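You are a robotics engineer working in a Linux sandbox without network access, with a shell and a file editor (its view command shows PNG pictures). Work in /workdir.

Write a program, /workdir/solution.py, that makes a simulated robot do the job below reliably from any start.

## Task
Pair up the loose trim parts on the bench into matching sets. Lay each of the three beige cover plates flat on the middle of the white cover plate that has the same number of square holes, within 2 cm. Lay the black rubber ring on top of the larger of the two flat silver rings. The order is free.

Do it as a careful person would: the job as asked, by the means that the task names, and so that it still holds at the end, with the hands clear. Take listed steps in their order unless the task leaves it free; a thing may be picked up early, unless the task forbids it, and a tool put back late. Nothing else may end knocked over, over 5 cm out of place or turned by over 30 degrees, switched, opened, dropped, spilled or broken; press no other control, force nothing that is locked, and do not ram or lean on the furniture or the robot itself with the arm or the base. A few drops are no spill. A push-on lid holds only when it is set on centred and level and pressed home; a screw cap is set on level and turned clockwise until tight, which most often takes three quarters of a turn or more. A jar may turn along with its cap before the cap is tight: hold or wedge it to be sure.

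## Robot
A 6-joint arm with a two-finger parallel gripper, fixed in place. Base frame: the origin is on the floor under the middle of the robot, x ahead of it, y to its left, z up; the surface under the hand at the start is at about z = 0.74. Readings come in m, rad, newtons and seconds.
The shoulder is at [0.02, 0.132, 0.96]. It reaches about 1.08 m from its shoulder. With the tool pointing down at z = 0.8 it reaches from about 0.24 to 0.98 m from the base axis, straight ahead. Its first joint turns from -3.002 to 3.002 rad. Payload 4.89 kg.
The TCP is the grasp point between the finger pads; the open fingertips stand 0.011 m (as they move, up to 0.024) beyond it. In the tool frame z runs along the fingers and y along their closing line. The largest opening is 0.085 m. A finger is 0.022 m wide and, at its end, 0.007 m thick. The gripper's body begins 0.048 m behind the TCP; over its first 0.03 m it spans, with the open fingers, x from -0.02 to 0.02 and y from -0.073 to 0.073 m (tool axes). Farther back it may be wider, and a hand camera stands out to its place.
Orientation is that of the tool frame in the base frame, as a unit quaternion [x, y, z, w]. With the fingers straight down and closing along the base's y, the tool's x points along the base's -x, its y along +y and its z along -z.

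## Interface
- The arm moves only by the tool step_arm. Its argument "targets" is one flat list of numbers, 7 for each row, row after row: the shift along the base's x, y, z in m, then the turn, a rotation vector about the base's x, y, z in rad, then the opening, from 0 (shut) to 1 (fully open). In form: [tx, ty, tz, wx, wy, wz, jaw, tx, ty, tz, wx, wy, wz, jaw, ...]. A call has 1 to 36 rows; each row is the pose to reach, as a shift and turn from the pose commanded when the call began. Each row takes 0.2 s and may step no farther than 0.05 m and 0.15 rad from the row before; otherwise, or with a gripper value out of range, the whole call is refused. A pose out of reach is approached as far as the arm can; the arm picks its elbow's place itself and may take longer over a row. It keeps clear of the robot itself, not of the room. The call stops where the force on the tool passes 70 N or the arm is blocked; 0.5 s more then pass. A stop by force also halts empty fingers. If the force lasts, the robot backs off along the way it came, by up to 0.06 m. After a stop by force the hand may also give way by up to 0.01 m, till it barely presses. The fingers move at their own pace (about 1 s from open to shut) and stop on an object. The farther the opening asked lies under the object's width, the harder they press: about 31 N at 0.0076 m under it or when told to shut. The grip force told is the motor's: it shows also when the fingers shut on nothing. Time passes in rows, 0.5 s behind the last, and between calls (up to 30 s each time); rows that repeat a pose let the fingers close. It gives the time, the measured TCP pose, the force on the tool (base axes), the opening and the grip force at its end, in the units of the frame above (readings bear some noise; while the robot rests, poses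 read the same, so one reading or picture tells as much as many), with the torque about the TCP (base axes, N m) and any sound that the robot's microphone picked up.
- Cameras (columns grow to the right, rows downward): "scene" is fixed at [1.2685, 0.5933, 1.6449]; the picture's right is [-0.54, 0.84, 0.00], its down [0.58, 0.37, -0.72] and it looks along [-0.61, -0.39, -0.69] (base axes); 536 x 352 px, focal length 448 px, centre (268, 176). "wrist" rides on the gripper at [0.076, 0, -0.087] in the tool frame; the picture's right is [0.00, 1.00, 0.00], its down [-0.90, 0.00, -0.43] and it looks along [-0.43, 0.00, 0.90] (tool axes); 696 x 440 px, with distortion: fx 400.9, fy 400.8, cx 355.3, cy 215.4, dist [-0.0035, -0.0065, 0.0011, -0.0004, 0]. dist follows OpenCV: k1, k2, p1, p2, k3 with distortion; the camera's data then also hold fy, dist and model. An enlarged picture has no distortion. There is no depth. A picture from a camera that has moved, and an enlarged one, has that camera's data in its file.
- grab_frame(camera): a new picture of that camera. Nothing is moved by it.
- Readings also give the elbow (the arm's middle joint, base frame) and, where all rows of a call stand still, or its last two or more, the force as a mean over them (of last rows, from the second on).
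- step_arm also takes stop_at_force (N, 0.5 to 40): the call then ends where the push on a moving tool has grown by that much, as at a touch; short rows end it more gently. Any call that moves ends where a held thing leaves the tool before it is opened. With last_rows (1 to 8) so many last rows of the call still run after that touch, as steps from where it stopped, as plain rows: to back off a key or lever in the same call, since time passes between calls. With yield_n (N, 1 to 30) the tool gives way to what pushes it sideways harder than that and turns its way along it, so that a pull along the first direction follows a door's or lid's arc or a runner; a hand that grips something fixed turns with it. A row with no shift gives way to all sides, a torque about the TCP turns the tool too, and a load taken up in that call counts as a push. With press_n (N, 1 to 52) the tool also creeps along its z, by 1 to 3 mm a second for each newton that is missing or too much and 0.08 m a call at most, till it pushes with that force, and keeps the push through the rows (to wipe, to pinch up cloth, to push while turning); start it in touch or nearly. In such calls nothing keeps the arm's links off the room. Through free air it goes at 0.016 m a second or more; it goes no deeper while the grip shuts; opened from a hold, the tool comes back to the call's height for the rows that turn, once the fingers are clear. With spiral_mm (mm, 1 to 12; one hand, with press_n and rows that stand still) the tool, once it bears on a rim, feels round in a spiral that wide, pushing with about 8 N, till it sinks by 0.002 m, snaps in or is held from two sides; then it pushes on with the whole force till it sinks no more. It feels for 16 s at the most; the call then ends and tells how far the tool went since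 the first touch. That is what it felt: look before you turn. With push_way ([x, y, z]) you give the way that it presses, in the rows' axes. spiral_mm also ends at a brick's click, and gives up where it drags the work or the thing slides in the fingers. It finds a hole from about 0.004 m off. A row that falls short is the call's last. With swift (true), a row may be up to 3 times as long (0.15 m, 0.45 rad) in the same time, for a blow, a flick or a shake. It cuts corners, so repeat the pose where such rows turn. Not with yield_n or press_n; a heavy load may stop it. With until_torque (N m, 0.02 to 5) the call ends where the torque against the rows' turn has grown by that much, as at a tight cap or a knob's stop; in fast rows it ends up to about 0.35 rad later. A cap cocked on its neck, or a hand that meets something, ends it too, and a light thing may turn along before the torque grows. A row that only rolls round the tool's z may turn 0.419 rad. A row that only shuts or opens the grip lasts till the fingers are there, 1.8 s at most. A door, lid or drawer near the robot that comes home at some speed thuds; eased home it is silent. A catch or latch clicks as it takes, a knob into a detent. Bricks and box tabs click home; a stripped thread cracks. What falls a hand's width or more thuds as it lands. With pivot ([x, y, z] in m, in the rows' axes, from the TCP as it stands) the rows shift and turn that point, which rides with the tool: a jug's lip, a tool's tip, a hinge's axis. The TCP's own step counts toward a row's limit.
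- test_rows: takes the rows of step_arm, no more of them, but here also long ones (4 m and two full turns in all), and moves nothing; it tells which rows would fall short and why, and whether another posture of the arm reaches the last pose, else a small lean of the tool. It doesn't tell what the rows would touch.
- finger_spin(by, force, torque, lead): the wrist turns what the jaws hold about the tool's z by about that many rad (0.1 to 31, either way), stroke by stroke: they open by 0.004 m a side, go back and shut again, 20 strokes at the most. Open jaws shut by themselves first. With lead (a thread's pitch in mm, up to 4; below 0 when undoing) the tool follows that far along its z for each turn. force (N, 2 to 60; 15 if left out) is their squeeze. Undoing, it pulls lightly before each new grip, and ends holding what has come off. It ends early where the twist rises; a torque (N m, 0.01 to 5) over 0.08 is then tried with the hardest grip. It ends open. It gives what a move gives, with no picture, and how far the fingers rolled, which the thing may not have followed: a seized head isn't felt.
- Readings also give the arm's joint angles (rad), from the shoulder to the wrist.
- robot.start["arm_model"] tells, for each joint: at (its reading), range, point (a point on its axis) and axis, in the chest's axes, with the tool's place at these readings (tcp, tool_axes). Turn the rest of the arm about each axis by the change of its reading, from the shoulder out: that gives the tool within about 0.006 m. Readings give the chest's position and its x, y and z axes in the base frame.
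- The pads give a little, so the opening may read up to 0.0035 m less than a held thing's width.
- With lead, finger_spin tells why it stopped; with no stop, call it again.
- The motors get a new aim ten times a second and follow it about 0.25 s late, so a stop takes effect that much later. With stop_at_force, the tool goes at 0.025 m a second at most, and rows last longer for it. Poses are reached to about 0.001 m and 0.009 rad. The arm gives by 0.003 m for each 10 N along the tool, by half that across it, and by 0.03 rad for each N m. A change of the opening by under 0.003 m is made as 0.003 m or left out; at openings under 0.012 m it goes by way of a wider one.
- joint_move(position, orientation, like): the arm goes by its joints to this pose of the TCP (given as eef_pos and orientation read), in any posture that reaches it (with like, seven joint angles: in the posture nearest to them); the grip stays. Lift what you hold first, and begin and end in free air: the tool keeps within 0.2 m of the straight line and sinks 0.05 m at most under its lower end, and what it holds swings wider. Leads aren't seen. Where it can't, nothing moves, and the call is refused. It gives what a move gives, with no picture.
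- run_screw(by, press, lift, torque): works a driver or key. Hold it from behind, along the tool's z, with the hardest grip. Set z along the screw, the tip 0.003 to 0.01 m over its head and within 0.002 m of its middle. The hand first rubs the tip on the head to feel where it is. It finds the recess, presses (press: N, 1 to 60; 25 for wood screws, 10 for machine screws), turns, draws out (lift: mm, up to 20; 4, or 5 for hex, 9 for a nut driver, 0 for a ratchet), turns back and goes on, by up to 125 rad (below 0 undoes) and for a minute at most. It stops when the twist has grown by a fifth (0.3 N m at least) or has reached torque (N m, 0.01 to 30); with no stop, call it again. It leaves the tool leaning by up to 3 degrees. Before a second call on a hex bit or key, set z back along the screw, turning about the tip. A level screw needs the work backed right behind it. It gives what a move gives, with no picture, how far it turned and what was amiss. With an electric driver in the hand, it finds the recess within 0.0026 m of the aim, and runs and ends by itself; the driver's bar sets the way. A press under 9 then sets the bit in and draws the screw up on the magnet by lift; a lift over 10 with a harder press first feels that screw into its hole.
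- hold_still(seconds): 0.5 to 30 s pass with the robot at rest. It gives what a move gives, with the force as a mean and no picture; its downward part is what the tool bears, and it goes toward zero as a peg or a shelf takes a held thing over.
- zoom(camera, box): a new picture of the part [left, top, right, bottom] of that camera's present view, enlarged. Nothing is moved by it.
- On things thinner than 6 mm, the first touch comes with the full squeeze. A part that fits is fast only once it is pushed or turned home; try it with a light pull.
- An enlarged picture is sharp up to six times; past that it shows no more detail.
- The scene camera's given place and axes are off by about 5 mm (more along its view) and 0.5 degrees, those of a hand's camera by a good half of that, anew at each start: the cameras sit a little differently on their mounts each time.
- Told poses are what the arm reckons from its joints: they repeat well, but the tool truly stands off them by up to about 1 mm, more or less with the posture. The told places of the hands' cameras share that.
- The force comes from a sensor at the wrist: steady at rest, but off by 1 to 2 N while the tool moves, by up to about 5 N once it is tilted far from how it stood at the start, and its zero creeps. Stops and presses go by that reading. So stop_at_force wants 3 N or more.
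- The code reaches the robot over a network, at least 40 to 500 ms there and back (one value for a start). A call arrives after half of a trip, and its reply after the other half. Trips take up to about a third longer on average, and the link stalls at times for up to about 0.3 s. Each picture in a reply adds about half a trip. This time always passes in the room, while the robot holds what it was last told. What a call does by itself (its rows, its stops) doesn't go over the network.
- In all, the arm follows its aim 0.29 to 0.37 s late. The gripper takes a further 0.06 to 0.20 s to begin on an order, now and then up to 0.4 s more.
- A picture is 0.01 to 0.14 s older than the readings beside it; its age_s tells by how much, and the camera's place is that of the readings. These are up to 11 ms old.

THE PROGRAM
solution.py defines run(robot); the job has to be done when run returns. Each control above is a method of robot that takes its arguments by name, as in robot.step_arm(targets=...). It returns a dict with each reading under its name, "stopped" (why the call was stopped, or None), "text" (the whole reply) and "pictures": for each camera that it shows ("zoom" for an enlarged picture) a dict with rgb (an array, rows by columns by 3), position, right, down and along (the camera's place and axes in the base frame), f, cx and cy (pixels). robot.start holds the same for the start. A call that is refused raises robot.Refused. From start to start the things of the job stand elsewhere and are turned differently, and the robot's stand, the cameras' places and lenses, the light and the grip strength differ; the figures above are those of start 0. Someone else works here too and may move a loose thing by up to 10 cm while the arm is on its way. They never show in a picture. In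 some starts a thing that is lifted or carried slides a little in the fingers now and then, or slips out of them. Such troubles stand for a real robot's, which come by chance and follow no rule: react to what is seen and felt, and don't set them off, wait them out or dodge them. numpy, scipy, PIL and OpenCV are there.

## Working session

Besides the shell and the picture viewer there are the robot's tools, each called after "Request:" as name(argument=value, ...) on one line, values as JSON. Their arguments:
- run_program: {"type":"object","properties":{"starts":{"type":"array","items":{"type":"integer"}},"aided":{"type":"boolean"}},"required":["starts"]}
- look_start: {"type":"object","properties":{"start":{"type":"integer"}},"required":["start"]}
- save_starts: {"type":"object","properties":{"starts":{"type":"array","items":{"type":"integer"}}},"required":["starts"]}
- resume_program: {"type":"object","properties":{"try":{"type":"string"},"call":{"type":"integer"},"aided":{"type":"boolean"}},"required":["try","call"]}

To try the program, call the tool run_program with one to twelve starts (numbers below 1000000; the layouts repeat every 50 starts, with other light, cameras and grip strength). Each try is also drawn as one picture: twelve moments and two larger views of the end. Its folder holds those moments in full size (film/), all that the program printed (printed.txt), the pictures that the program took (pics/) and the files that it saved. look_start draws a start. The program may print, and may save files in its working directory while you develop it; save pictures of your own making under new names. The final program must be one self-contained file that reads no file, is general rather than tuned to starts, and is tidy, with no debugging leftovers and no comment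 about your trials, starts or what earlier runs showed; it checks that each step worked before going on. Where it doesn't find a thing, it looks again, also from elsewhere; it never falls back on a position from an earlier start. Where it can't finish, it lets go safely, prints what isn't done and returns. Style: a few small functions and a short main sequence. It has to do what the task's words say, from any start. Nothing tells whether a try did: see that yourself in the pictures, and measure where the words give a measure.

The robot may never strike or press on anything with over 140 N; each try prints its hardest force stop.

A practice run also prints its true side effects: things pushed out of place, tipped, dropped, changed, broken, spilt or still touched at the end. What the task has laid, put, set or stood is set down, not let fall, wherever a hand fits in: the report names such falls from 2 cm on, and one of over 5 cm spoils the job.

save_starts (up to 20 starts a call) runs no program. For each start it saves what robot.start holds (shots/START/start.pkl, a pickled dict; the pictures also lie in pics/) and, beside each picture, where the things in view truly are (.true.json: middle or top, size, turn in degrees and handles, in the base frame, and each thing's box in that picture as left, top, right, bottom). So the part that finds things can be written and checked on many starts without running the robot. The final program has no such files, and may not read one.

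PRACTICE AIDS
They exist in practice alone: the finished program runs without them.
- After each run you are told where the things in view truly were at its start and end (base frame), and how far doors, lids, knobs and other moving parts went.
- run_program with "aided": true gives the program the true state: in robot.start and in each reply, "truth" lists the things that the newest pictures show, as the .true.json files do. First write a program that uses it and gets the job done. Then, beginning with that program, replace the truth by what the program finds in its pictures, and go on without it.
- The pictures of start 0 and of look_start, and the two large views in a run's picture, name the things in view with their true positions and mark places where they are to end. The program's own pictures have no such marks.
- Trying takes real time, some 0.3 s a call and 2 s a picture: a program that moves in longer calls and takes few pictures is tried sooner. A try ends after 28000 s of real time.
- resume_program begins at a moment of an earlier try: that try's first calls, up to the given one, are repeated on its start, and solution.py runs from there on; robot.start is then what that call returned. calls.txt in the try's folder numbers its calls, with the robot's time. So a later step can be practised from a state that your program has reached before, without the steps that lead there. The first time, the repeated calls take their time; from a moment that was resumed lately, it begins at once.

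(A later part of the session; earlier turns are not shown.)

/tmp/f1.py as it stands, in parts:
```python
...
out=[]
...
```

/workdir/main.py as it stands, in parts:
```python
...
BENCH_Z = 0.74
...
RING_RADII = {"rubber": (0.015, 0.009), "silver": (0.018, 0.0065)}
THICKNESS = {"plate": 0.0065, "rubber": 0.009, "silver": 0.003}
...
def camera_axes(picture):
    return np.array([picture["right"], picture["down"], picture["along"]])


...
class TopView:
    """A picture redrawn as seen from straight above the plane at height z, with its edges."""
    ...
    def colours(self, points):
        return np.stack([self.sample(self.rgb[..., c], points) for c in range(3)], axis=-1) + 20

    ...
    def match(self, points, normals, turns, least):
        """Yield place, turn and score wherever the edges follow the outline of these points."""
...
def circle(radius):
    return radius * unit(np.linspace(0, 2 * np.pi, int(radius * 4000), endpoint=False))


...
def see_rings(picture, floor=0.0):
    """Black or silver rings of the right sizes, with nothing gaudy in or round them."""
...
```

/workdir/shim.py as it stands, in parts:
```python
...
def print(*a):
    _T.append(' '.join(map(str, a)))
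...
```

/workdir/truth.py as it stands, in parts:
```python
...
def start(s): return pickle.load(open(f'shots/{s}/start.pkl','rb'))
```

View /workdir/runs/016_start106/film.png

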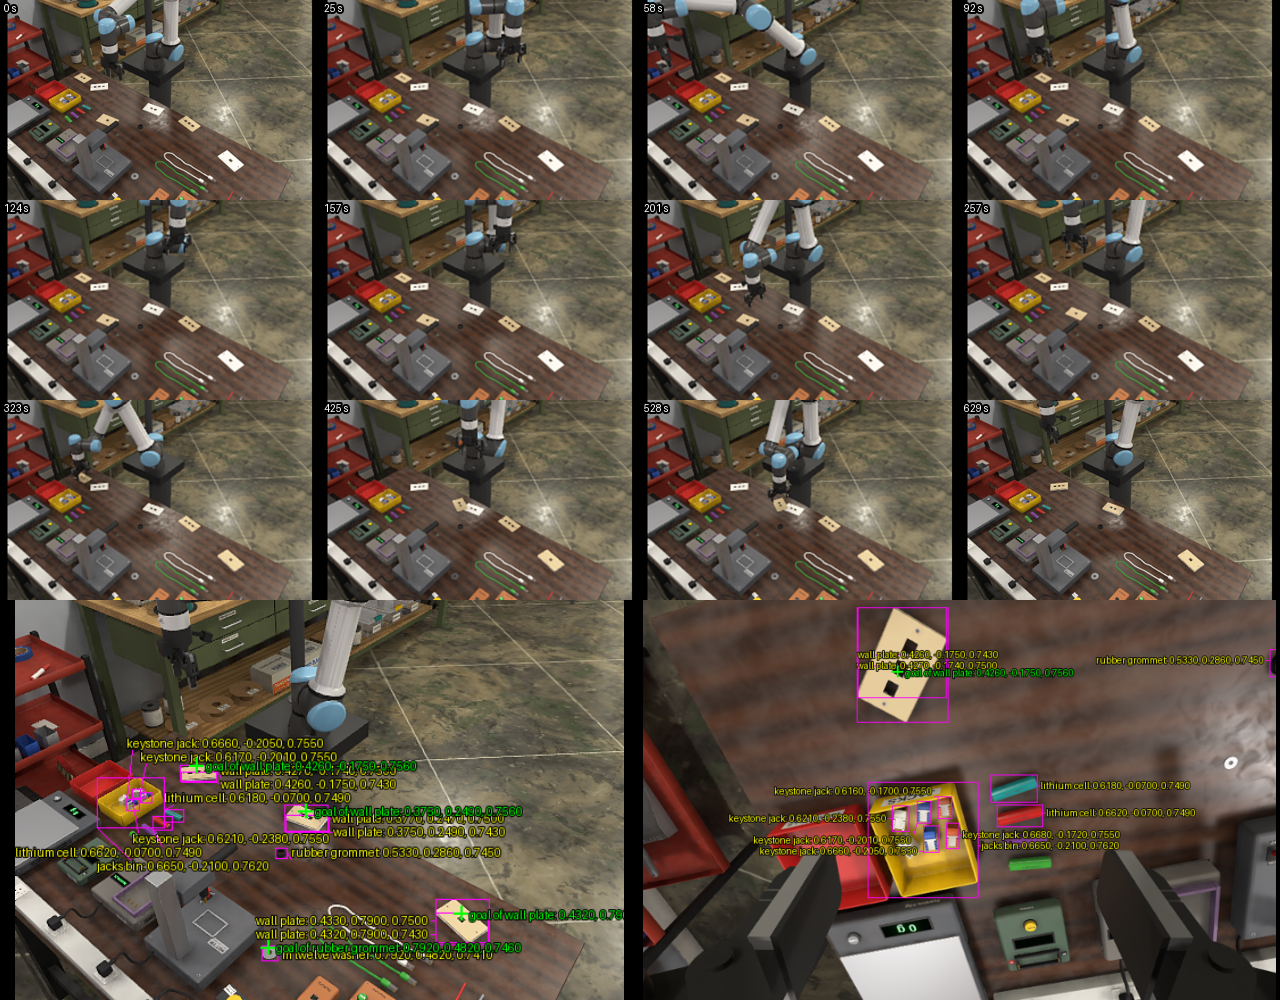

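```bash
cd /workdir && sed -n 286,362p main.py; ls runs/016_start106 runs/016_start106/pics | head -80; head -70 runs/016_start106/calls.txt; ls; cat show.py; cat shim.py
```

```text
        def scatter(mount):
            places = np.array([ray_hit(remounted(picture, mount), ray, z) for picture, ray in rays])
            return places - places.mean()

        mount = optimize.least_squares(lambda m: np.r_[scatter(m).view(float) / 0.0005, m / likely], mount).x
    return mount, abs(scatter(mount)).max()


# ---------------------------------------------------------------- moving

def azimuth(place):
    return np.angle(place - PAN_AXIS)


def orientation(pose):
    return Rotation.from_euler("ZXY", [pose.heading, pose.roll, np.pi - pose.lean])


def in_reach(pose):
    """Whether the arm gets to this pose without being stretched straight, folded up or wound up."""
    wrist = pose.place - PAN_AXIS - TOOL_LENGTH * np.sin(pose.lean) * unit(pose.heading)
    if abs(wrist) <= WRIST_SIDE:
        return False
    roll = wrap(pose.heading - np.angle(wrist) + np.arcsin(WRIST_SIDE / abs(wrist)))
    link = WRIST_LINK * unit(np.arctan(np.tan(pose.lean) * np.cos(roll)))
    height = pose.z + TOOL_LENGTH * np.cos(pose.lean) - SHOULDER_Z
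    stretch = abs(complex(np.sqrt(abs(wrist) ** 2 - WRIST_SIDE ** 2), height) - link)
    return WRIST_REACH[0] < stretch < WRIST_REACH[1] and abs(roll) < 2.7


def tip_depth(opening, lean):
    """How far the lowest corner of the fingertips lies under the TCP."""
    return np.interp(opening, *FINGERTIP_BY_OPENING) * np.cos(lean) + FINGER_WIDTH / 2 * abs(np.sin(lean))


class Hand:
    """The gripper, moved in straight lines, and its camera."""

    def __init__(self, robot):
        self.robot, self.reading = robot, robot.start
        self.opening, self.held, self.mount = FULL_OPENING, None, np.zeros(6)

    @property
    def pose(self):
        x, y, z = self.reading["eef_pos"]
        heading, roll, pitch = Rotation.from_quat(self.reading["orientation"]).as_euler("ZXY")
        return Pose(complex(x, y), z, heading, wrap(np.pi - pitch), roll)

    def follow(self, poses, **stops):
        """Run through the poses in one call; returns why it was stopped, if it was."""
        position, turned = np.array(self.reading["eef_pos"]), Rotation.from_quat(self.reading["orientation"])
        rows = [[*([p.place.real, p.place.imag, p.z] - position), *(orientation(p) * turned.inv()).as_rotvec(),
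                 self.opening / FULL_OPENING] for p in poses]
        self.reading = self.robot.step_arm(targets=np.ravel(rows).tolist(), **stops)
        if self.held:
            self.held.place, self.held.floor = self.pose.place, 0.0
            if not self.feels_part():
                self.held = None
                raise Trouble("it slipped out of the fingers")
        return self.reading["stopped"]

    def move(self, goal):
        # Headings are counted from the azimuth, so that the wrist never turns through its stop.
        a, b = (p._replace(heading=azimuth(p.place) + wrap(p.heading - azimuth(p.place))) for p in (self.pose, goal))
        length = np.hypot(abs(b.place - a.place), b.z - a.z)
        count = int(max(length / 0.035, np.hypot(b.heading - a.heading, b.lean - a.lean) / 0.12)) + 2
        poses = [Pose(*values) for values in zip(*(np.linspace(p, q, count + 1)[1:] for p, q in zip(a, b)))]
        for first in range(0, count, 24):
            stopped = self.follow(poses[first:first + 24])
            if stopped:
                raise Trouble(stopped)
        if np.hypot(abs(self.pose.place - goal.place), self.pose.z - goal.z) > 0.006:
            raise Trouble("the arm fell short of its goal")

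    def rise_to(self, z):
        self.move(self.pose._replace(z=z))

runs/016_start106:
calls.txt
film
film.png
pics
printed.txt
solution.py

runs/016_start106/pics:
000_scene.json
000_scene.png
000_wrist.json
000_wrist.png
002_scene.json
002_scene.png
005_wrist.json
005_wrist.png
007_wrist.json
007_wrist.png
010_wrist.json
010_wrist.png
012_wrist.json
012_wrist.png
015_wrist.json
015_wrist.png
017_wrist.json
017_wrist.png
020_wrist.json
020_wrist.png
022_wrist.json
022_wrist.png
025_wrist.json
025_wrist.png
027_wrist.json
027_wrist.png
030_wrist.json
030_wrist.png
032_wrist.json
032_wrist.png
035_wrist.json
035_wrist.png
037_wrist.json
037_wrist.png
040_wrist.json
040_wrist.png
043_wrist.json
043_wrist.png
045_wrist.json
045_wrist.png
048_wrist.json
048_wrist.png
051_wrist.json
051_wrist.png
053_wrist.json
053_wrist.png
056_wrist.json
056_wrist.png
058_wrist.json
058_wrist.png
061_wrist.json
061_wrist.png
063_wrist.json
063_wrist.png
066_wrist.json
066_wrist.png
068_wrist.json
068_wrist.png
071_wrist.json
071_wrist.png
073_wrist.json
073_wrist.png
076_wrist.json
076_wrist.png
078_wrist.json
078_wrist.png
081_wrist.json
081_wrist.png
083_wrist.json
083_wrist.png
086_wrist.json
1 1.9 s step_arm
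2 2.2 s grab_frame
3 8.9 s step_arm
4 9.2 s grab_frame
5 12.6 s step_arm
6 12.8 s grab_frame
7 17.2 s step_arm
8 17.4 s grab_frame
9 21.2 s step_arm
10 21.5 s grab_frame
11 25.0 s step_arm
12 25.3 s grab_frame
13 29.3 s step_arm
14 29.5 s grab_frame
15 33.8 s step_arm
16 34.0 s grab_frame
17 37.8 s step_arm
18 38.0 s grab_frame
19 41.7 s step_arm
20 42.1 s grab_frame
21 46.0 s step_arm
22 46.2 s grab_frame
23 50.0 s step_arm
24 50.2 s grab_frame
25 54.1 s step_arm
26 54.3 s grab_frame
27 58.1 s step_arm
28 58.3 s grab_frame
29 62.4 s step_arm
30 62.6 s grab_frame
31 66.5 s step_arm
32 66.8 s grab_frame
33 71.7 s step_arm
34 71.9 s grab_frame
35 76.6 s step_arm
36 76.8 s grab_frame
37 80.5 s step_arm
38 80.7 s grab_frame
39 84.5 s step_arm
40 84.7 s grab_frame
41 88.4 s step_arm
42 88.6 s grab_frame
43 92.5 s step_arm
44 92.7 s grab_frame
45 96.8 s step_arm
46 97.0 s grab_frame
47 100.9 s step_arm
48 101.1 s grab_frame
49 104.9 s step_arm
50 105.2 s grab_frame
51 109.1 s step_arm
52 109.4 s grab_frame
53 113.3 s step_arm
54 113.5 s grab_frame
55 117.3 s step_arm
56 117.5 s grab_frame
57 120.8 s step_arm
58 121.0 s grab_frame
59 124.5 s step_arm
60 124.7 s grab_frame
61 128.1 s step_arm
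62 128.3 s grab_frame
63 131.6 s step_arm
64 131.8 s grab_frame
65 135.2 s step_arm
66 135.4 s grab_frame
67 138.8 s step_arm
68 139.0 s grab_frame
69 142.5 s step_arm
70 142.8 s grab_frame
cal.py
clear.py
ds.py
ev1.py
ev2.py
ev3.py
ev4.py
ev5.py
ev6.py
ev7.py
ev8.py
ev9.py
geo.py
main.py
main_v1.py
main_v2.py
main_v3.py
main_v4.py
main_v5.py
pics
reachall.py
rect.py
rep.py
runs
shim.py
shim2.py
shots
show.py
solution.py
start0
truth.py
vis.py
import sys,pickle,cv2,numpy as np
from PIL import Image
from main import *
def pic(run,n,c={}):
    if run not in c: c.clear();c[run]=pickle.load(open(f'runs/{run}/log.pkl','rb'))
    while c[run][n-1][0]!='grab_frame': n-=1
    k,r=c[run][n-1][1:];p=list(r['pictures'].values())[0]
    return n,remounted(p,k.get('mount',np.zeros(6))),k.get('glance',[0]*6)[5]
if __name__=='__main__':
    ims=[]
    for a in sys.argv[1:]:
        run,ns=a.split(':')
        for n in ns.split(','):
            n,p,fl=pic(run,int(n));im=cv2.resize(p['rgb'],(464,293),interpolation=cv2.INTER_AREA);cv2.putText(im,f'{run} {n}',(3,14),0,.5,(0,255,0));ims.append(im)
            print(run,n,[f'{s.kind}{s.holes} {np.round(s.place,3)} s{s.score:.2f} t{s.tint:.2f}' for f in(see_plates,see_rings) for s in f(p,fl)])
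    while len(ims)%3: ims.append(ims[0]*0)
    Image.fromarray(np.vstack([np.hstack(ims[i:i+3]) for i in range(0,len(ims),3)])).save('/tmp/a.png')


# ---- practice logging
import pickle as _pk
_run, _T, _print = run, [], print
def print(*a):
    _T.append(' '.join(map(str, a)))
class _Spy:
    def __init__(s, robot):
        s._r, s.start, s.Refused, s.log = robot, robot.start, robot.Refused, []
    def __getattr__(s, name):
        def call(**k):
            r = getattr(s._r, name)(**k)
            s.log.append((name, {a: b for a, b in k.items() if a != 'targets'}, r))
            if name == 'step_arm':
                print(f"  [{len(s.log)}] t={r['time']} {np.round(r['eef_pos'],4)} w={r['width']} g={r['grip_force']} F={r['force']} {(r['stopped'] or '')[:70]}")
            return r
        return call
_glance = glance
def glance(hand, part):
    pic = _glance(hand, part); ok = pic is not None; partner = part.partner
    print(f"  [{len(hand.robot.log)}] glance {part.kind}{part.holes}{'b' if part.tint > partner.tint else ''} {ok} {np.round(part.place,4)} {np.degrees(part.turn):.1f} partner {np.round(partner.place,4)}")
    hand.robot.log[-1][1].update(glance=(part.kind, part.holes, part.tint > partner.tint, ok, part.place, part.floor, bool(hand.held)), mount=hand.mount)
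    return pic
_survey = survey
def survey(hand):
    p = _survey(hand)
    for k, v in sorted(p.items()): print('  survey', k, np.round(v.place, 3), round(np.degrees(v.turn)), round(v.score, 2), round(v.tint, 2))
    return p
_fm = fit_mount
def fit_mount(*a):
    m, e = _fm(*a); print('  mount', len(a[0]), np.round(m[:3] * 1000, 1), np.round(np.degrees(m[3:]), 2), round(e * 1000, 2)); return m, e
_st = straddle
def straddle(hand, step):
    r = _st(hand, step); print('straddle', round(step * 1000), r); return r
_sc = slide
def slide(hand, p, way):
    print('slide', p.holes, round(np.degrees(np.angle(way)))); return _sc(hand, p, way)
_lay = lay
def lay(hand, p, grip, goal, parts):
    if goal is not p.partner: print('put aside', p.kind, p.holes)
    _lay(hand, p, grip, goal, parts)
    if goal is p.partner and not p.laid_from: print('nothing under', p.kind, p.holes)
_ip = is_paired
def is_paired(hand, p, parts):
    r = _ip(hand, p, parts)
    if p.laid_from and not r: print('not paired', p.kind, p.holes)
    return r
_ws = white_sticks_out
def white_sticks_out(pic, p, parts):
    r = _ws(pic, p, parts)
    if r: print('sticks out', p.holes)
    return r
def run(robot):
    spy = _Spy(robot)
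    try: _run(spy)
    finally:
        _pk.dump(spy.log, open('log.pkl', 'wb')); open('trace.txt', 'w').write('\n'.join(_T) + '\n')
```

```bash
cd /workdir && cat runs/016_start106/pics/005_wrist.json; cat > ld.py <<'E'
import json,glob,numpy as np
from PIL import Image
def load(path):
    j=json.load(open(path.replace('.png','.json')))
    p={k:(np.array(v) if isinstance(v,list) else v) for k,v in j.items()}
    p['rgb']=np.array(Image.open(path).convert('RGB'))
    return p
E
cat > r106.py <<'E'
from main import *
from ld import *
tr={'rubber':0.533+0.286j,'silver':0.792+0.482j}
for f in sorted(glob.glob('runs/016_start106/pics/*wrist.png'))[:42]:
    p=load(f); out=[]
    for kind,(outer,inner) in RING_RADII.items():
        view=TopView(p,BENCH_Z+0.7*THICKNESS[kind],0.001)
        outline=np.r_[circle(outer),circle(inner)]
        for place,_,score in view.match(outline,outline/abs(outline),[0.0],0.35):
            if abs(place-tr[kind])<0.015:
                hole,wall,around=(np.median(view.colours(place+circle(r)),axis=0).round() for r in (inner/2,(outer+inner)/2,outer+0.011))
                out.append(f'{kind} {score:.2f} h{hole} w{wall} a{around}')
    print(f[-13:],out,[(s.kind,np.round(s.place,3),round(s.score,2)) for s in see_rings(p)])
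E
python r106.py | sed 's/np.float64//g;s/np.complex128//g'
```

```text
{"position": [0.3476, -0.231, 1.2162], "right": [0.6258, 0.7799, 0.0031], "down": [0.7019, -0.5648, 0.434], "along": [0.3402, -0.2695, -0.9009], "f": 400.9, "cx": 355.3, "cy": 215.4, "fy": 400.8, "dist": [-0.0035, -0.0065, 0.0011, -0.0004, 0], "model": "radial", "age_s": 0.043}000_wrist.png ['rubber 0.78 h[64. 46. 38.] w[87. 68. 58.] a[130.  89.  72.]', 'silver 0.92 h[137. 100.  85.] w[275. 240. 209.] a[160. 119. 101.]'] []
005_wrist.png [] []
007_wrist.png [] []
010_wrist.png ['rubber 0.77 h[70. 50. 41.] w[89. 69. 60.] a[130.  87.  70.]', 'silver 0.54 h[145. 108.  90.] w[274. 249. 217.] a[160. 116.  99.]'] []
012_wrist.png ['rubber 0.77 h[68. 50. 40.] w[85. 67. 57.] a[122.  82.  65.]', 'silver 0.96 h[118.  82.  65.] w[244. 192. 169.] a[120.  86.  71.]'] []
015_wrist.png ['rubber 0.78 h[67. 48. 39.] w[84. 66. 57.] a[129.  88.  73.]', 'silver 0.96 h[106.  72.  56.] w[183. 143. 124.] a[105.  70.  56.]'] []
017_wrist.png [] []
020_wrist.png [] []
022_wrist.png [] []
025_wrist.png ['silver 0.95 h[109.  71.  55.] w[159. 124. 108.] a[104.  68.  53.]'] []
027_wrist.png ['silver 0.96 h[109.  74.  60.] w[218. 171. 149.] a[111.  77.  63.]'] []
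030_wrist.png ['silver 0.96 h[129.  94.  79.] w[275. 232. 203.] a[141. 102.  85.]'] []
032_wrist.png [] []
035_wrist.png [] []
037_wrist.png [] []
040_wrist.png [] []
043_wrist.png [] []
045_wrist.png [] []
048_wrist.png [] []
051_wrist.png [] []
053_wrist.png [] []
056_wrist.png ['silver 0.87 h[144. 105.  88.] w[275. 233. 204.] a[165. 126. 108.]'] []
058_wrist.png ['rubber 0.78 h[72. 51. 42.] w[86. 68. 58.] a[127.  81.  64.]', 'silver 0.94 h[155. 115.  97.] w[275. 252. 220.] a[187. 141. 120.]'] [('silver', (0.79+0.483j), (0.94))]
061_wrist.png ['rubber 0.78 h[73. 52. 42.] w[83. 65. 56.] a[124.  81.  64.]', 'silver 0.96 h[116.  81.  65.] w[259. 203. 177.] a[124.  88.  74.]'] []
063_wrist.png ['silver 0.96 h[103.  69.  54.] w[179. 140. 122.] a[104.  69.  55.]'] []
066_wrist.png [] []
068_wrist.png [] []
071_wrist.png [] []
073_wrist.png ['rubber 0.83 h[55. 41. 33.] w[88. 69. 59.] a[124.  83.  66.]'] []
076_wrist.png ['rubber 0.80 h[65. 47. 40.] w[86. 67. 58.] a[121.  81.  64.]'] []
078_wrist.png ['rubber 0.78 h[69. 50. 42.] w[90. 70. 60.] a[129.  87.  68.]', 'silver 0.96 h[128.  88.  71.] w[258. 204. 179.] a[127.  90.  75.]'] []
081_wrist.png ['rubber 0.74 h[70. 50. 42.] w[87. 67. 58.] a[131.  92.  75.]', 'silver 0.96 h[138.  96.  79.] w[275. 230. 201.] a[147. 109.  92.]'] []
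083_wrist.png ['rubber 0.74 h[68. 49. 42.] w[89. 70. 60.] a[142. 102.  85.]', 'silver 0.88 h[153. 109.  92.] w[275. 238. 208.] a[165. 124. 105.]'] []
086_wrist.png [] []
088_wrist.png [] []
091_wrist.png [] []
093_wrist.png [] []
097_wrist.png ['rubber 0.85 h[47. 35. 29.] w[82. 65. 55.] a[151. 108.  89.]', 'silver 0.92 h[93. 62. 50.] w[130. 102.  89.] a[91. 60. 47.]'] []
099_wrist.png [] []
102_wrist.png [] []
104_wrist.png [] []
106_wrist.png [] []
```

View /workdir/runs/016_start106/pics/061_wrist.png

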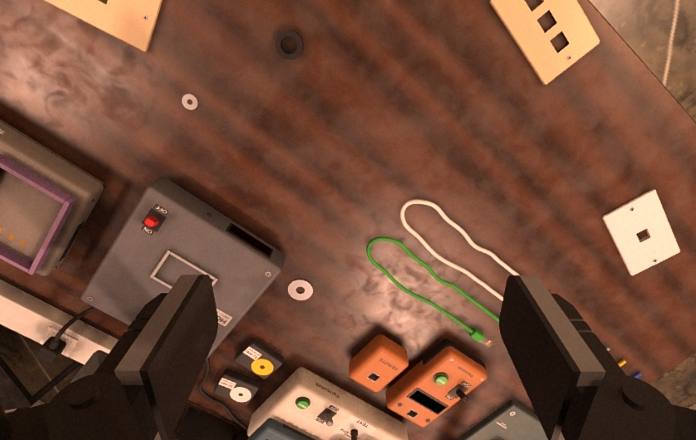

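```bash
cd /workdir && ls shots | tr '\n' ' '; ls shots/5 shots/5/pics; cat ds.py truth.py ev9.py; ls runs | tr '\n' ' '; nproc; df -h . | tail -1
```

```text
0 1 10 11 12 13 14 15 16 17 18 19 2 20 21 22 23 24 25 26 27 28 29 3 30 31 32 33 34 35 4 5 6 7 8 9 shots/5:
pics
start.pkl

shots/5/pics:
000_scene.json
000_scene.png
000_scene.true.json
000_wrist.json
000_wrist.png
000_wrist.true.json
"""Labelled wrist pictures: (tag, picture, [(kind, holes, colour, place, z)], loaded)"""
import pickle,numpy as np,glob
from truth import truth
ORDER=[('plate',2,'beige'),('plate',2,'white'),('plate',1,'beige'),('plate',1,'white'),('plate',3,'beige'),('plate',3,'white'),('rubber',0,''),('silver',0,'')]
def load(run): return pickle.load(open(f'runs/{run}/log.pkl','rb'))
def label(T): return [(*o,complex(*t['centre'][:2]),t['centre'][2]) for o,t in zip(ORDER,T)]
def pictures(run):
    held=False
    for n,(name,k,r) in enumerate(load(run),1):
        if 'grip_force' in r: held=r['grip_force']>2
        if name=='grab_frame' and k['camera']=='wrist': yield f'{run}:{n}',r['pictures']['wrist'],label(r['truth']),held
def surveys():
    for s in range(12):
        T=truth(s);P=[t for t in T if t['name']=='wall plate']
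        if len(P)!=6: print('skip',s);continue
        T=P+[t for n in('rubber grommet','m twelve washer') for t in T if t['name']==n]
        for i,v in enumerate(pickle.load(open(f'runs/004_start{s}/survey.pkl','rb'))): yield f's{s}:{i}',v['pic'],label(T),False
import json,pickle,numpy as np
def truth(s):
    T={}
    for c in ('scene','wrist'):
        for t in json.load(open(f'shots/{s}/pics/000_{c}.true.json'))['things']:
            T[(t['name'],tuple(t['centre']))]=t
    return list(T.values())
def start(s): return pickle.load(open(f'shots/{s}/start.pkl','rb'))
import glob
from main import *
from ds import *
from multiprocessing import Pool
def job(run):
    try: L=load(run)
    except Exception: return run+' nolog'
    S=[];n=0
    for name,k,r in L:
        if name=='step_arm' and r['eef_pos'][2]<1.1 and n: break
        if name=='grab_frame' and k['camera']=='wrist':
            p=r['pictures']['wrist'];S+=[*see_plates(p),*see_rings(p)];n+=1;T=label(r['truth'])
    P=name_parts(S);bad=[]
    for k,p in P.items():
        t=[t for t in T if t[:2]==(p.kind,p.holes) and t[2] in k][0]
        if abs(t[3]-p.place)>.025: bad.append(k)
    unsure=[(k,round(float(p.home.score),2)) for k,p in P.items() if p.home.score<=CLEARLY_SEEN[p.kind]]
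    return f'{run} n{n} parts {len(P)} wrong {bad} unsure {unsure}' if len(P)<8 or bad or unsure else None
R=[d[5:] for p in ('009','010','012') for d in sorted(glob.glob(f'runs/{p}_start*'))]+['011_start26']
with Pool(4) as P: print(len(R),[o for o in P.map(job,R) if o])
003_start0 004_start0 004_start1 004_start10 004_start11 004_start2 004_start3 004_start4 004_start5 004_start6 004_start7 004_start8 004_start9 005_start0 005_start17 005_start5 006_start0 006_start17 006_start5 006_start6 007_start0 008_start0 008_start10 008_start17 008_start20 008_start31 008_start5 009_start0 009_start10 009_start17 009_start20 009_start31 009_start5 009_start6 010_start51 010_start58 010_start62 010_start66 010_start68 010_start69 010_start74 010_start76 010_start78 010_start80 010_start83 010_start84 011_start26 011_start5 011_start76 011_start78 012_start102 012_start103 012_start104 012_start107 012_start109 012_start111 012_start113 012_start114 012_start115 012_start121 012_start122 012_start123 013_start103 013_start104 013_start113 013_start123 014_start103 014_start107 014_start113 014_start115 015_start113 015_start122 015_start5 016_start106 016_start120 016_start158 016_start176 2
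/dev/vda        252G  8.3G   73G  11% /
```

Request:
save_starts(starts=[200,201,202,203,204,205,206,207,208,209,210,211,212,213,214,215,216,217,218,219])

```text
shots/200: start.pkl, pics/000_scene.true.json, pics/000_wrist.true.json
shots/201: start.pkl, pics/000_scene.true.json, pics/000_wrist.true.json
shots/202: start.pkl, pics/000_scene.true.json, pics/000_wrist.true.json
shots/203: start.pkl, pics/000_scene.true.json, pics/000_wrist.true.json
shots/204: start.pkl, pics/000_scene.true.json, pics/000_wrist.true.json
shots/205: start.pkl, pics/000_scene.true.json, pics/000_wrist.true.json
shots/206: start.pkl, pics/000_scene.true.json, pics/000_wrist.true.json
shots/207: start.pkl, pics/000_scene.true.json, pics/000_wrist.true.json
shots/208: start.pkl, pics/000_scene.true.json, pics/000_wrist.true.json
shots/209: start.pkl, pics/000_scene.true.json, pics/000_wrist.true.json
shots/210: start.pkl, pics/000_scene.true.json, pics/000_wrist.true.json
shots/211: start.pkl, pics/000_scene.true.json, pics/000_wrist.true.json
shots/212: start.pkl, pics/000_scene.true.json, pics/000_wrist.true.json
shots/213: start.pkl, pics/000_scene.true.json, pics/000_wrist.true.json
shots/214: start.pkl, pics/000_scene.true.json, pics/000_wrist.true.json
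shots/215: start.pkl, pics/000_scene.true.json, pics/000_wrist.true.json
shots/216: start.pkl, pics/000_scene.true.json, pics/000_wrist.true.json
shots/217: start.pkl, pics/000_scene.true.json, pics/000_wrist.true.json
shots/218: start.pkl, pics/000_scene.true.json, pics/000_wrist.true.json
shots/219: start.pkl, pics/000_scene.true.json, pics/000_wrist.true.json
```

Request:
save_starts(starts=[220,221,222,223,224,225,226,227,228,229,230,231,232,233,234,235,250,251,252,253])

```text
shots/220: start.pkl, pics/000_scene.true.json, pics/000_wrist.true.json
shots/221: start.pkl, pics/000_scene.true.json, pics/000_wrist.true.json
shots/222: start.pkl, pics/000_scene.true.json, pics/000_wrist.true.json
shots/223: start.pkl, pics/000_scene.true.json, pics/000_wrist.true.json
shots/224: start.pkl, pics/000_scene.true.json, pics/000_wrist.true.json
shots/225: start.pkl, pics/000_scene.true.json, pics/000_wrist.true.json
shots/226: start.pkl, pics/000_scene.true.json, pics/000_wrist.true.json
shots/227: start.pkl, pics/000_scene.true.json, pics/000_wrist.true.json
shots/228: start.pkl, pics/000_scene.true.json, pics/000_wrist.true.json
shots/229: start.pkl, pics/000_scene.true.json, pics/000_wrist.true.json
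shots/230: start.pkl, pics/000_scene.true.json, pics/000_wrist.true.json
shots/231: start.pkl, pics/000_scene.true.json, pics/000_wrist.true.json
shots/232: start.pkl, pics/000_scene.true.json, pics/000_wrist.true.json
shots/233: start.pkl, pics/000_scene.true.json, pics/000_wrist.true.json
shots/234: start.pkl, pics/000_scene.true.json, pics/000_wrist.true.json
shots/235: start.pkl, pics/000_scene.true.json, pics/000_wrist.true.json
shots/250: start.pkl, pics/000_scene.true.json, pics/000_wrist.true.json
shots/251: start.pkl, pics/000_scene.true.json, pics/000_wrist.true.json
shots/252: start.pkl, pics/000_scene.true.json, pics/000_wrist.true.json
shots/253: start.pkl, pics/000_scene.true.json, pics/000_wrist.true.json
```

Request:
save_starts(starts=[254,255,256,257,258,259,260,261,262,263,264,265,266,267,268,269,270,271,272,273])

```text
shots/254: start.pkl, pics/000_scene.true.json, pics/000_wrist.true.json
shots/255: start.pkl, pics/000_scene.true.json, pics/000_wrist.true.json
shots/256: start.pkl, pics/000_scene.true.json, pics/000_wrist.true.json
shots/257: start.pkl, pics/000_scene.true.json, pics/000_wrist.true.json
shots/258: start.pkl, pics/000_scene.true.json, pics/000_wrist.true.json
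shots/259: start.pkl, pics/000_scene.true.json, pics/000_wrist.true.json
shots/260: start.pkl, pics/000_scene.true.json, pics/000_wrist.true.json
shots/261: start.pkl, pics/000_scene.true.json, pics/000_wrist.true.json
shots/262: start.pkl, pics/000_scene.true.json, pics/000_wrist.true.json
shots/263: start.pkl, pics/000_scene.true.json, pics/000_wrist.true.json
shots/264: start.pkl, pics/000_scene.true.json, pics/000_wrist.true.json
shots/265: start.pkl, pics/000_scene.true.json, pics/000_wrist.true.json
shots/266: start.pkl, pics/000_scene.true.json, pics/000_wrist.true.json
shots/267: start.pkl, pics/000_scene.true.json, pics/000_wrist.true.json
shots/268: start.pkl, pics/000_scene.true.json, pics/000_wrist.true.json
shots/269: start.pkl, pics/000_scene.true.json, pics/000_wrist.true.json
shots/270: start.pkl, pics/000_scene.true.json, pics/000_wrist.true.json
shots/271: start.pkl, pics/000_scene.true.json, pics/000_wrist.true.json
shots/272: start.pkl, pics/000_scene.true.json, pics/000_wrist.true.json
shots/273: start.pkl, pics/000_scene.true.json, pics/000_wrist.true.json
```

Request:
save_starts(starts=[274,275,276,277,278,279,280,281,282,283,284,285,300,301,302,303,304,305,306,307])

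```text
shots/274: start.pkl, pics/000_scene.true.json, pics/000_wrist.true.json
shots/275: start.pkl, pics/000_scene.true.json, pics/000_wrist.true.json
shots/276: start.pkl, pics/000_scene.true.json, pics/000_wrist.true.json
shots/277: start.pkl, pics/000_scene.true.json, pics/000_wrist.true.json
shots/278: start.pkl, pics/000_scene.true.json, pics/000_wrist.true.json
shots/279: start.pkl, pics/000_scene.true.json, pics/000_wrist.true.json
shots/280: start.pkl, pics/000_scene.true.json, pics/000_wrist.true.json
shots/281: start.pkl, pics/000_scene.true.json, pics/000_wrist.true.json
shots/282: start.pkl, pics/000_scene.true.json, pics/000_wrist.true.json
shots/283: start.pkl, pics/000_scene.true.json, pics/000_wrist.true.json
shots/284: start.pkl, pics/000_scene.true.json, pics/000_wrist.true.json
shots/285: start.pkl, pics/000_scene.true.json, pics/000_wrist.true.json
shots/300: start.pkl, pics/000_scene.true.json, pics/000_wrist.true.json
shots/301: start.pkl, pics/000_scene.true.json, pics/000_wrist.true.json
shots/302: start.pkl, pics/000_scene.true.json, pics/000_wrist.true.json
shots/303: start.pkl, pics/000_scene.true.json, pics/000_wrist.true.json
shots/304: start.pkl, pics/000_scene.true.json, pics/000_wrist.true.json
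shots/305: start.pkl, pics/000_scene.true.json, pics/000_wrist.true.json
shots/306: start.pkl, pics/000_scene.true.json, pics/000_wrist.true.json
shots/307: start.pkl, pics/000_scene.true.json, pics/000_wrist.true.json
```

Request:
save_starts(starts=[308,309,310,311,312,313,314,315,316,317,318,319,320,321,322,323,324,325,326,327])

```text
shots/308: start.pkl, pics/000_scene.true.json, pics/000_wrist.true.json
shots/309: start.pkl, pics/000_scene.true.json, pics/000_wrist.true.json
shots/310: start.pkl, pics/000_scene.true.json, pics/000_wrist.true.json
shots/311: start.pkl, pics/000_scene.true.json, pics/000_wrist.true.json
shots/312: start.pkl, pics/000_scene.true.json, pics/000_wrist.true.json
shots/313: start.pkl, pics/000_scene.true.json, pics/000_wrist.true.json
shots/314: start.pkl, pics/000_scene.true.json, pics/000_wrist.true.json
shots/315: start.pkl, pics/000_scene.true.json, pics/000_wrist.true.json
shots/316: start.pkl, pics/000_scene.true.json, pics/000_wrist.true.json
shots/317: start.pkl, pics/000_scene.true.json, pics/000_wrist.true.json
shots/318: start.pkl, pics/000_scene.true.json, pics/000_wrist.true.json
shots/319: start.pkl, pics/000_scene.true.json, pics/000_wrist.true.json
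shots/320: start.pkl, pics/000_scene.true.json, pics/000_wrist.true.json
shots/321: start.pkl, pics/000_scene.true.json, pics/000_wrist.true.json
shots/322: start.pkl, pics/000_scene.true.json, pics/000_wrist.true.json
shots/323: start.pkl, pics/000_scene.true.json, pics/000_wrist.true.json
shots/324: start.pkl, pics/000_scene.true.json, pics/000_wrist.true.json
shots/325: start.pkl, pics/000_scene.true.json, pics/000_wrist.true.json
shots/326: start.pkl, pics/000_scene.true.json, pics/000_wrist.true.json
shots/327: start.pkl, pics/000_scene.true.json, pics/000_wrist.true.json
```

Request:
save_starts(starts=[328,329,330,331,332,333,334,335,106,356,406,456,506,556,606,656,706,756,806,856])

```text
shots/328: start.pkl, pics/000_scene.true.json, pics/000_wrist.true.json
shots/329: start.pkl, pics/000_scene.true.json, pics/000_wrist.true.json
shots/330: start.pkl, pics/000_scene.true.json, pics/000_wrist.true.json
shots/331: start.pkl, pics/000_scene.true.json, pics/000_wrist.true.json
shots/332: start.pkl, pics/000_scene.true.json, pics/000_wrist.true.json
shots/333: start.pkl, pics/000_scene.true.json, pics/000_wrist.true.json
shots/334: start.pkl, pics/000_scene.true.json, pics/000_wrist.true.json
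shots/335: start.pkl, pics/000_scene.true.json, pics/000_wrist.true.json
shots/106: start.pkl, pics/000_scene.true.json, pics/000_wrist.true.json
shots/356: start.pkl, pics/000_scene.true.json, pics/000_wrist.true.json
shots/406: start.pkl, pics/000_scene.true.json, pics/000_wrist.true.json
shots/456: start.pkl, pics/000_scene.true.json, pics/000_wrist.true.json
shots/506: start.pkl, pics/000_scene.true.json, pics/000_wrist.true.json
shots/556: start.pkl, pics/000_scene.true.json, pics/000_wrist.true.json
shots/606: start.pkl, pics/000_scene.true.json, pics/000_wrist.true.json
shots/656: start.pkl, pics/000_scene.true.json, pics/000_wrist.true.json
shots/706: start.pkl, pics/000_scene.true.json, pics/000_wrist.true.json
shots/756: start.pkl, pics/000_scene.true.json, pics/000_wrist.true.json
shots/806: start.pkl, pics/000_scene.true.json, pics/000_wrist.true.json
shots/856: start.pkl, pics/000_scene.true.json, pics/000_wrist.true.json
```

```bash
cd /workdir && cat > m1.py <<'E'
import pickle,glob,numpy as np,cv2
from PIL import Image
S=sorted(int(d.split('/')[1]) for d in glob.glob('shots/*'))
rows=[]
for s in S:
    p=pickle.load(open(f'shots/{s}/start.pkl','rb'))['pictures']['wrist']
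    rgb=p['rgb'].astype(float)
    rows.append((s,rgb.shape,round(p['f']),rgb))
print(set(r[1] for r in rows), sorted(set(r[2] for r in rows)))
# sheet of the 106 family + extremes
def cast(rgb):
    h,w,_=rgb.shape
    c=np.median(rgb[int(.9*h):,np.r_[0:int(.15*w),int(.85*w):w]].reshape(-1,3),axis=0)
    return c
R=sorted(rows,key=lambda r:-(cast(r[3])[0]+5)/(cast(r[3])[2]+5))
ims=[]
for r in R[:8]+R[-8:]:
    im=cv2.resize(np.uint8(r[3]),(348,220),interpolation=cv2.INTER_AREA);cv2.putText(im,str(r[0]),(3,14),0,.5,(0,255,0));ims.append(im);print(r[0],cast(r[3]))
Image.fromarray(np.vstack([np.hstack(ims[i:i+4]) for i in range(0,16,4)])).save('/tmp/a.png')
E
python m1.py
```

```text
{(440, 696, 3)} [401]
106 [39. 26. 18.]
321 [37. 30. 24.]
207 [32. 29. 21.]
252 [44. 40. 30.]
18 [41. 34. 28.]
31 [24. 20. 16.]
14 [28. 23. 19.]
233 [35. 30. 25.]
1 [20. 21. 21.]
283 [37. 38. 39.]
329 [56. 57. 60.]
285 [23. 24. 25.]
282 [33. 35. 36.]
22 [30. 31. 33.]
356 [30. 31. 34.]
322 [14. 18. 21.]
```

View /tmp/a.png

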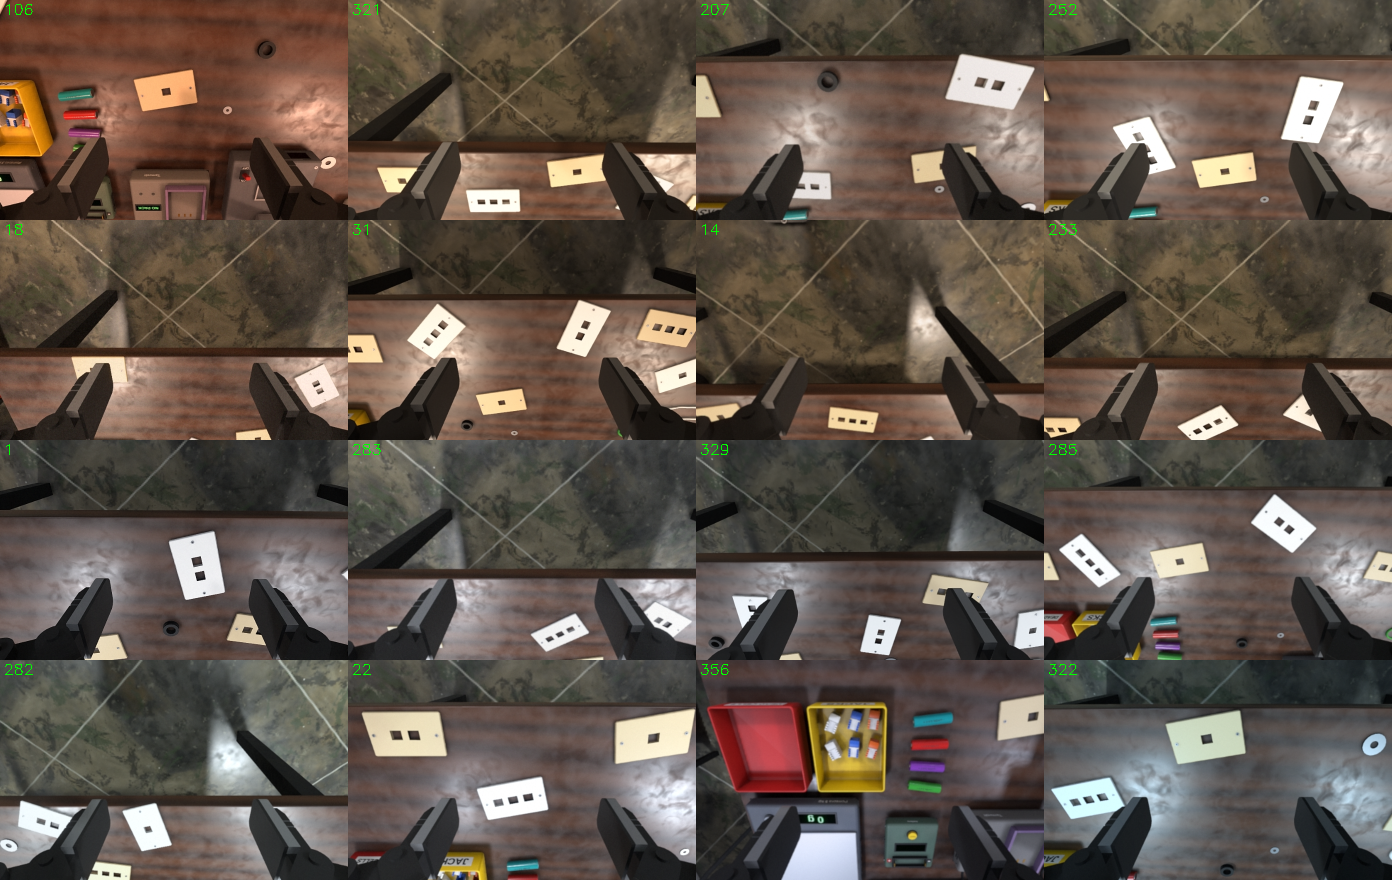

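```bash
cd /workdir && cat > m2.py <<'E'
import pickle,glob,numpy as np,cv2,json
from main import *
from PIL import Image
S=sorted(int(d.split('/')[1]) for d in glob.glob('shots/*'))
def finger_px(st,xs,ys,zs):
    p=st['pictures']['wrist']
    pts=np.array([[x,s*y,z] for x in xs for y in ys for z in zs for s in(-1,1)])
    rays=(Rotation.from_quat(st['orientation']).apply(pts)+st['eef_pos']-p['position'])@camera_axes(p).T
    u,v=(rays[:,:2]/rays[:,2:]*p['f']+[p['cx'],p['cy']]).T.astype(int)
    return u,v
ims=[]
for s in (106,322,0,282):
    st=pickle.load(open(f'shots/{s}/start.pkl','rb'));im=st['pictures']['wrist']['rgb'].copy()
    u,v=finger_px(st,np.linspace(-.007,.007,8),[.0425],np.linspace(-.02,.005,12))
    for a,b in zip(u,v): cv2.circle(im,(int(a),int(b)),1,(0,255,0),-1)
    u,v=finger_px(st,[.011],np.linspace(.044,.048,3),np.linspace(-.02,.005,12))
    for a,b in zip(u,v): cv2.circle(im,(int(a),int(b)),1,(255,0,0),-1)
    ims.append(im);print(st['width'],st['pictures']['wrist']['position'],st['eef_pos'])
Image.fromarray(np.vstack([np.hstack(ims[:2]),np.hstack(ims[2:])])).save('/tmp/a.png')
print(json.load(open('shots/106/pics/000_wrist.true.json'))['things'][:2])
E
python m2.py
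```

```text
0.0852 [0.4693 0.13   1.1123] [0.5456, 0.1288, 1.0265]
0.0853 [ 0.4986 -0.0445  1.0474] [0.5756, -0.0443, 0.9614]
0.0851 [0.4775 0.2899 1.026 ] [0.5538, 0.2905, 0.9398]
0.0851 [0.309  0.4394 1.063 ] [0.3858, 0.4388, 0.977]
[{'name': 'wall plate', 'centre': [0.426, -0.342, 0.743], 'size': [0.07, 0.114, 0.007], 'yaw': 0.0, 'tilt': 0, 'foot_top_z': [0.74, 0.746]}, {'name': 'wall plate', 'centre': [0.375, 0.249, 0.743], 'size': [0.07, 0.114, 0.007], 'yaw': 9.0, 'tilt': 0, 'foot_top_z': [0.74, 0.746]}]
```

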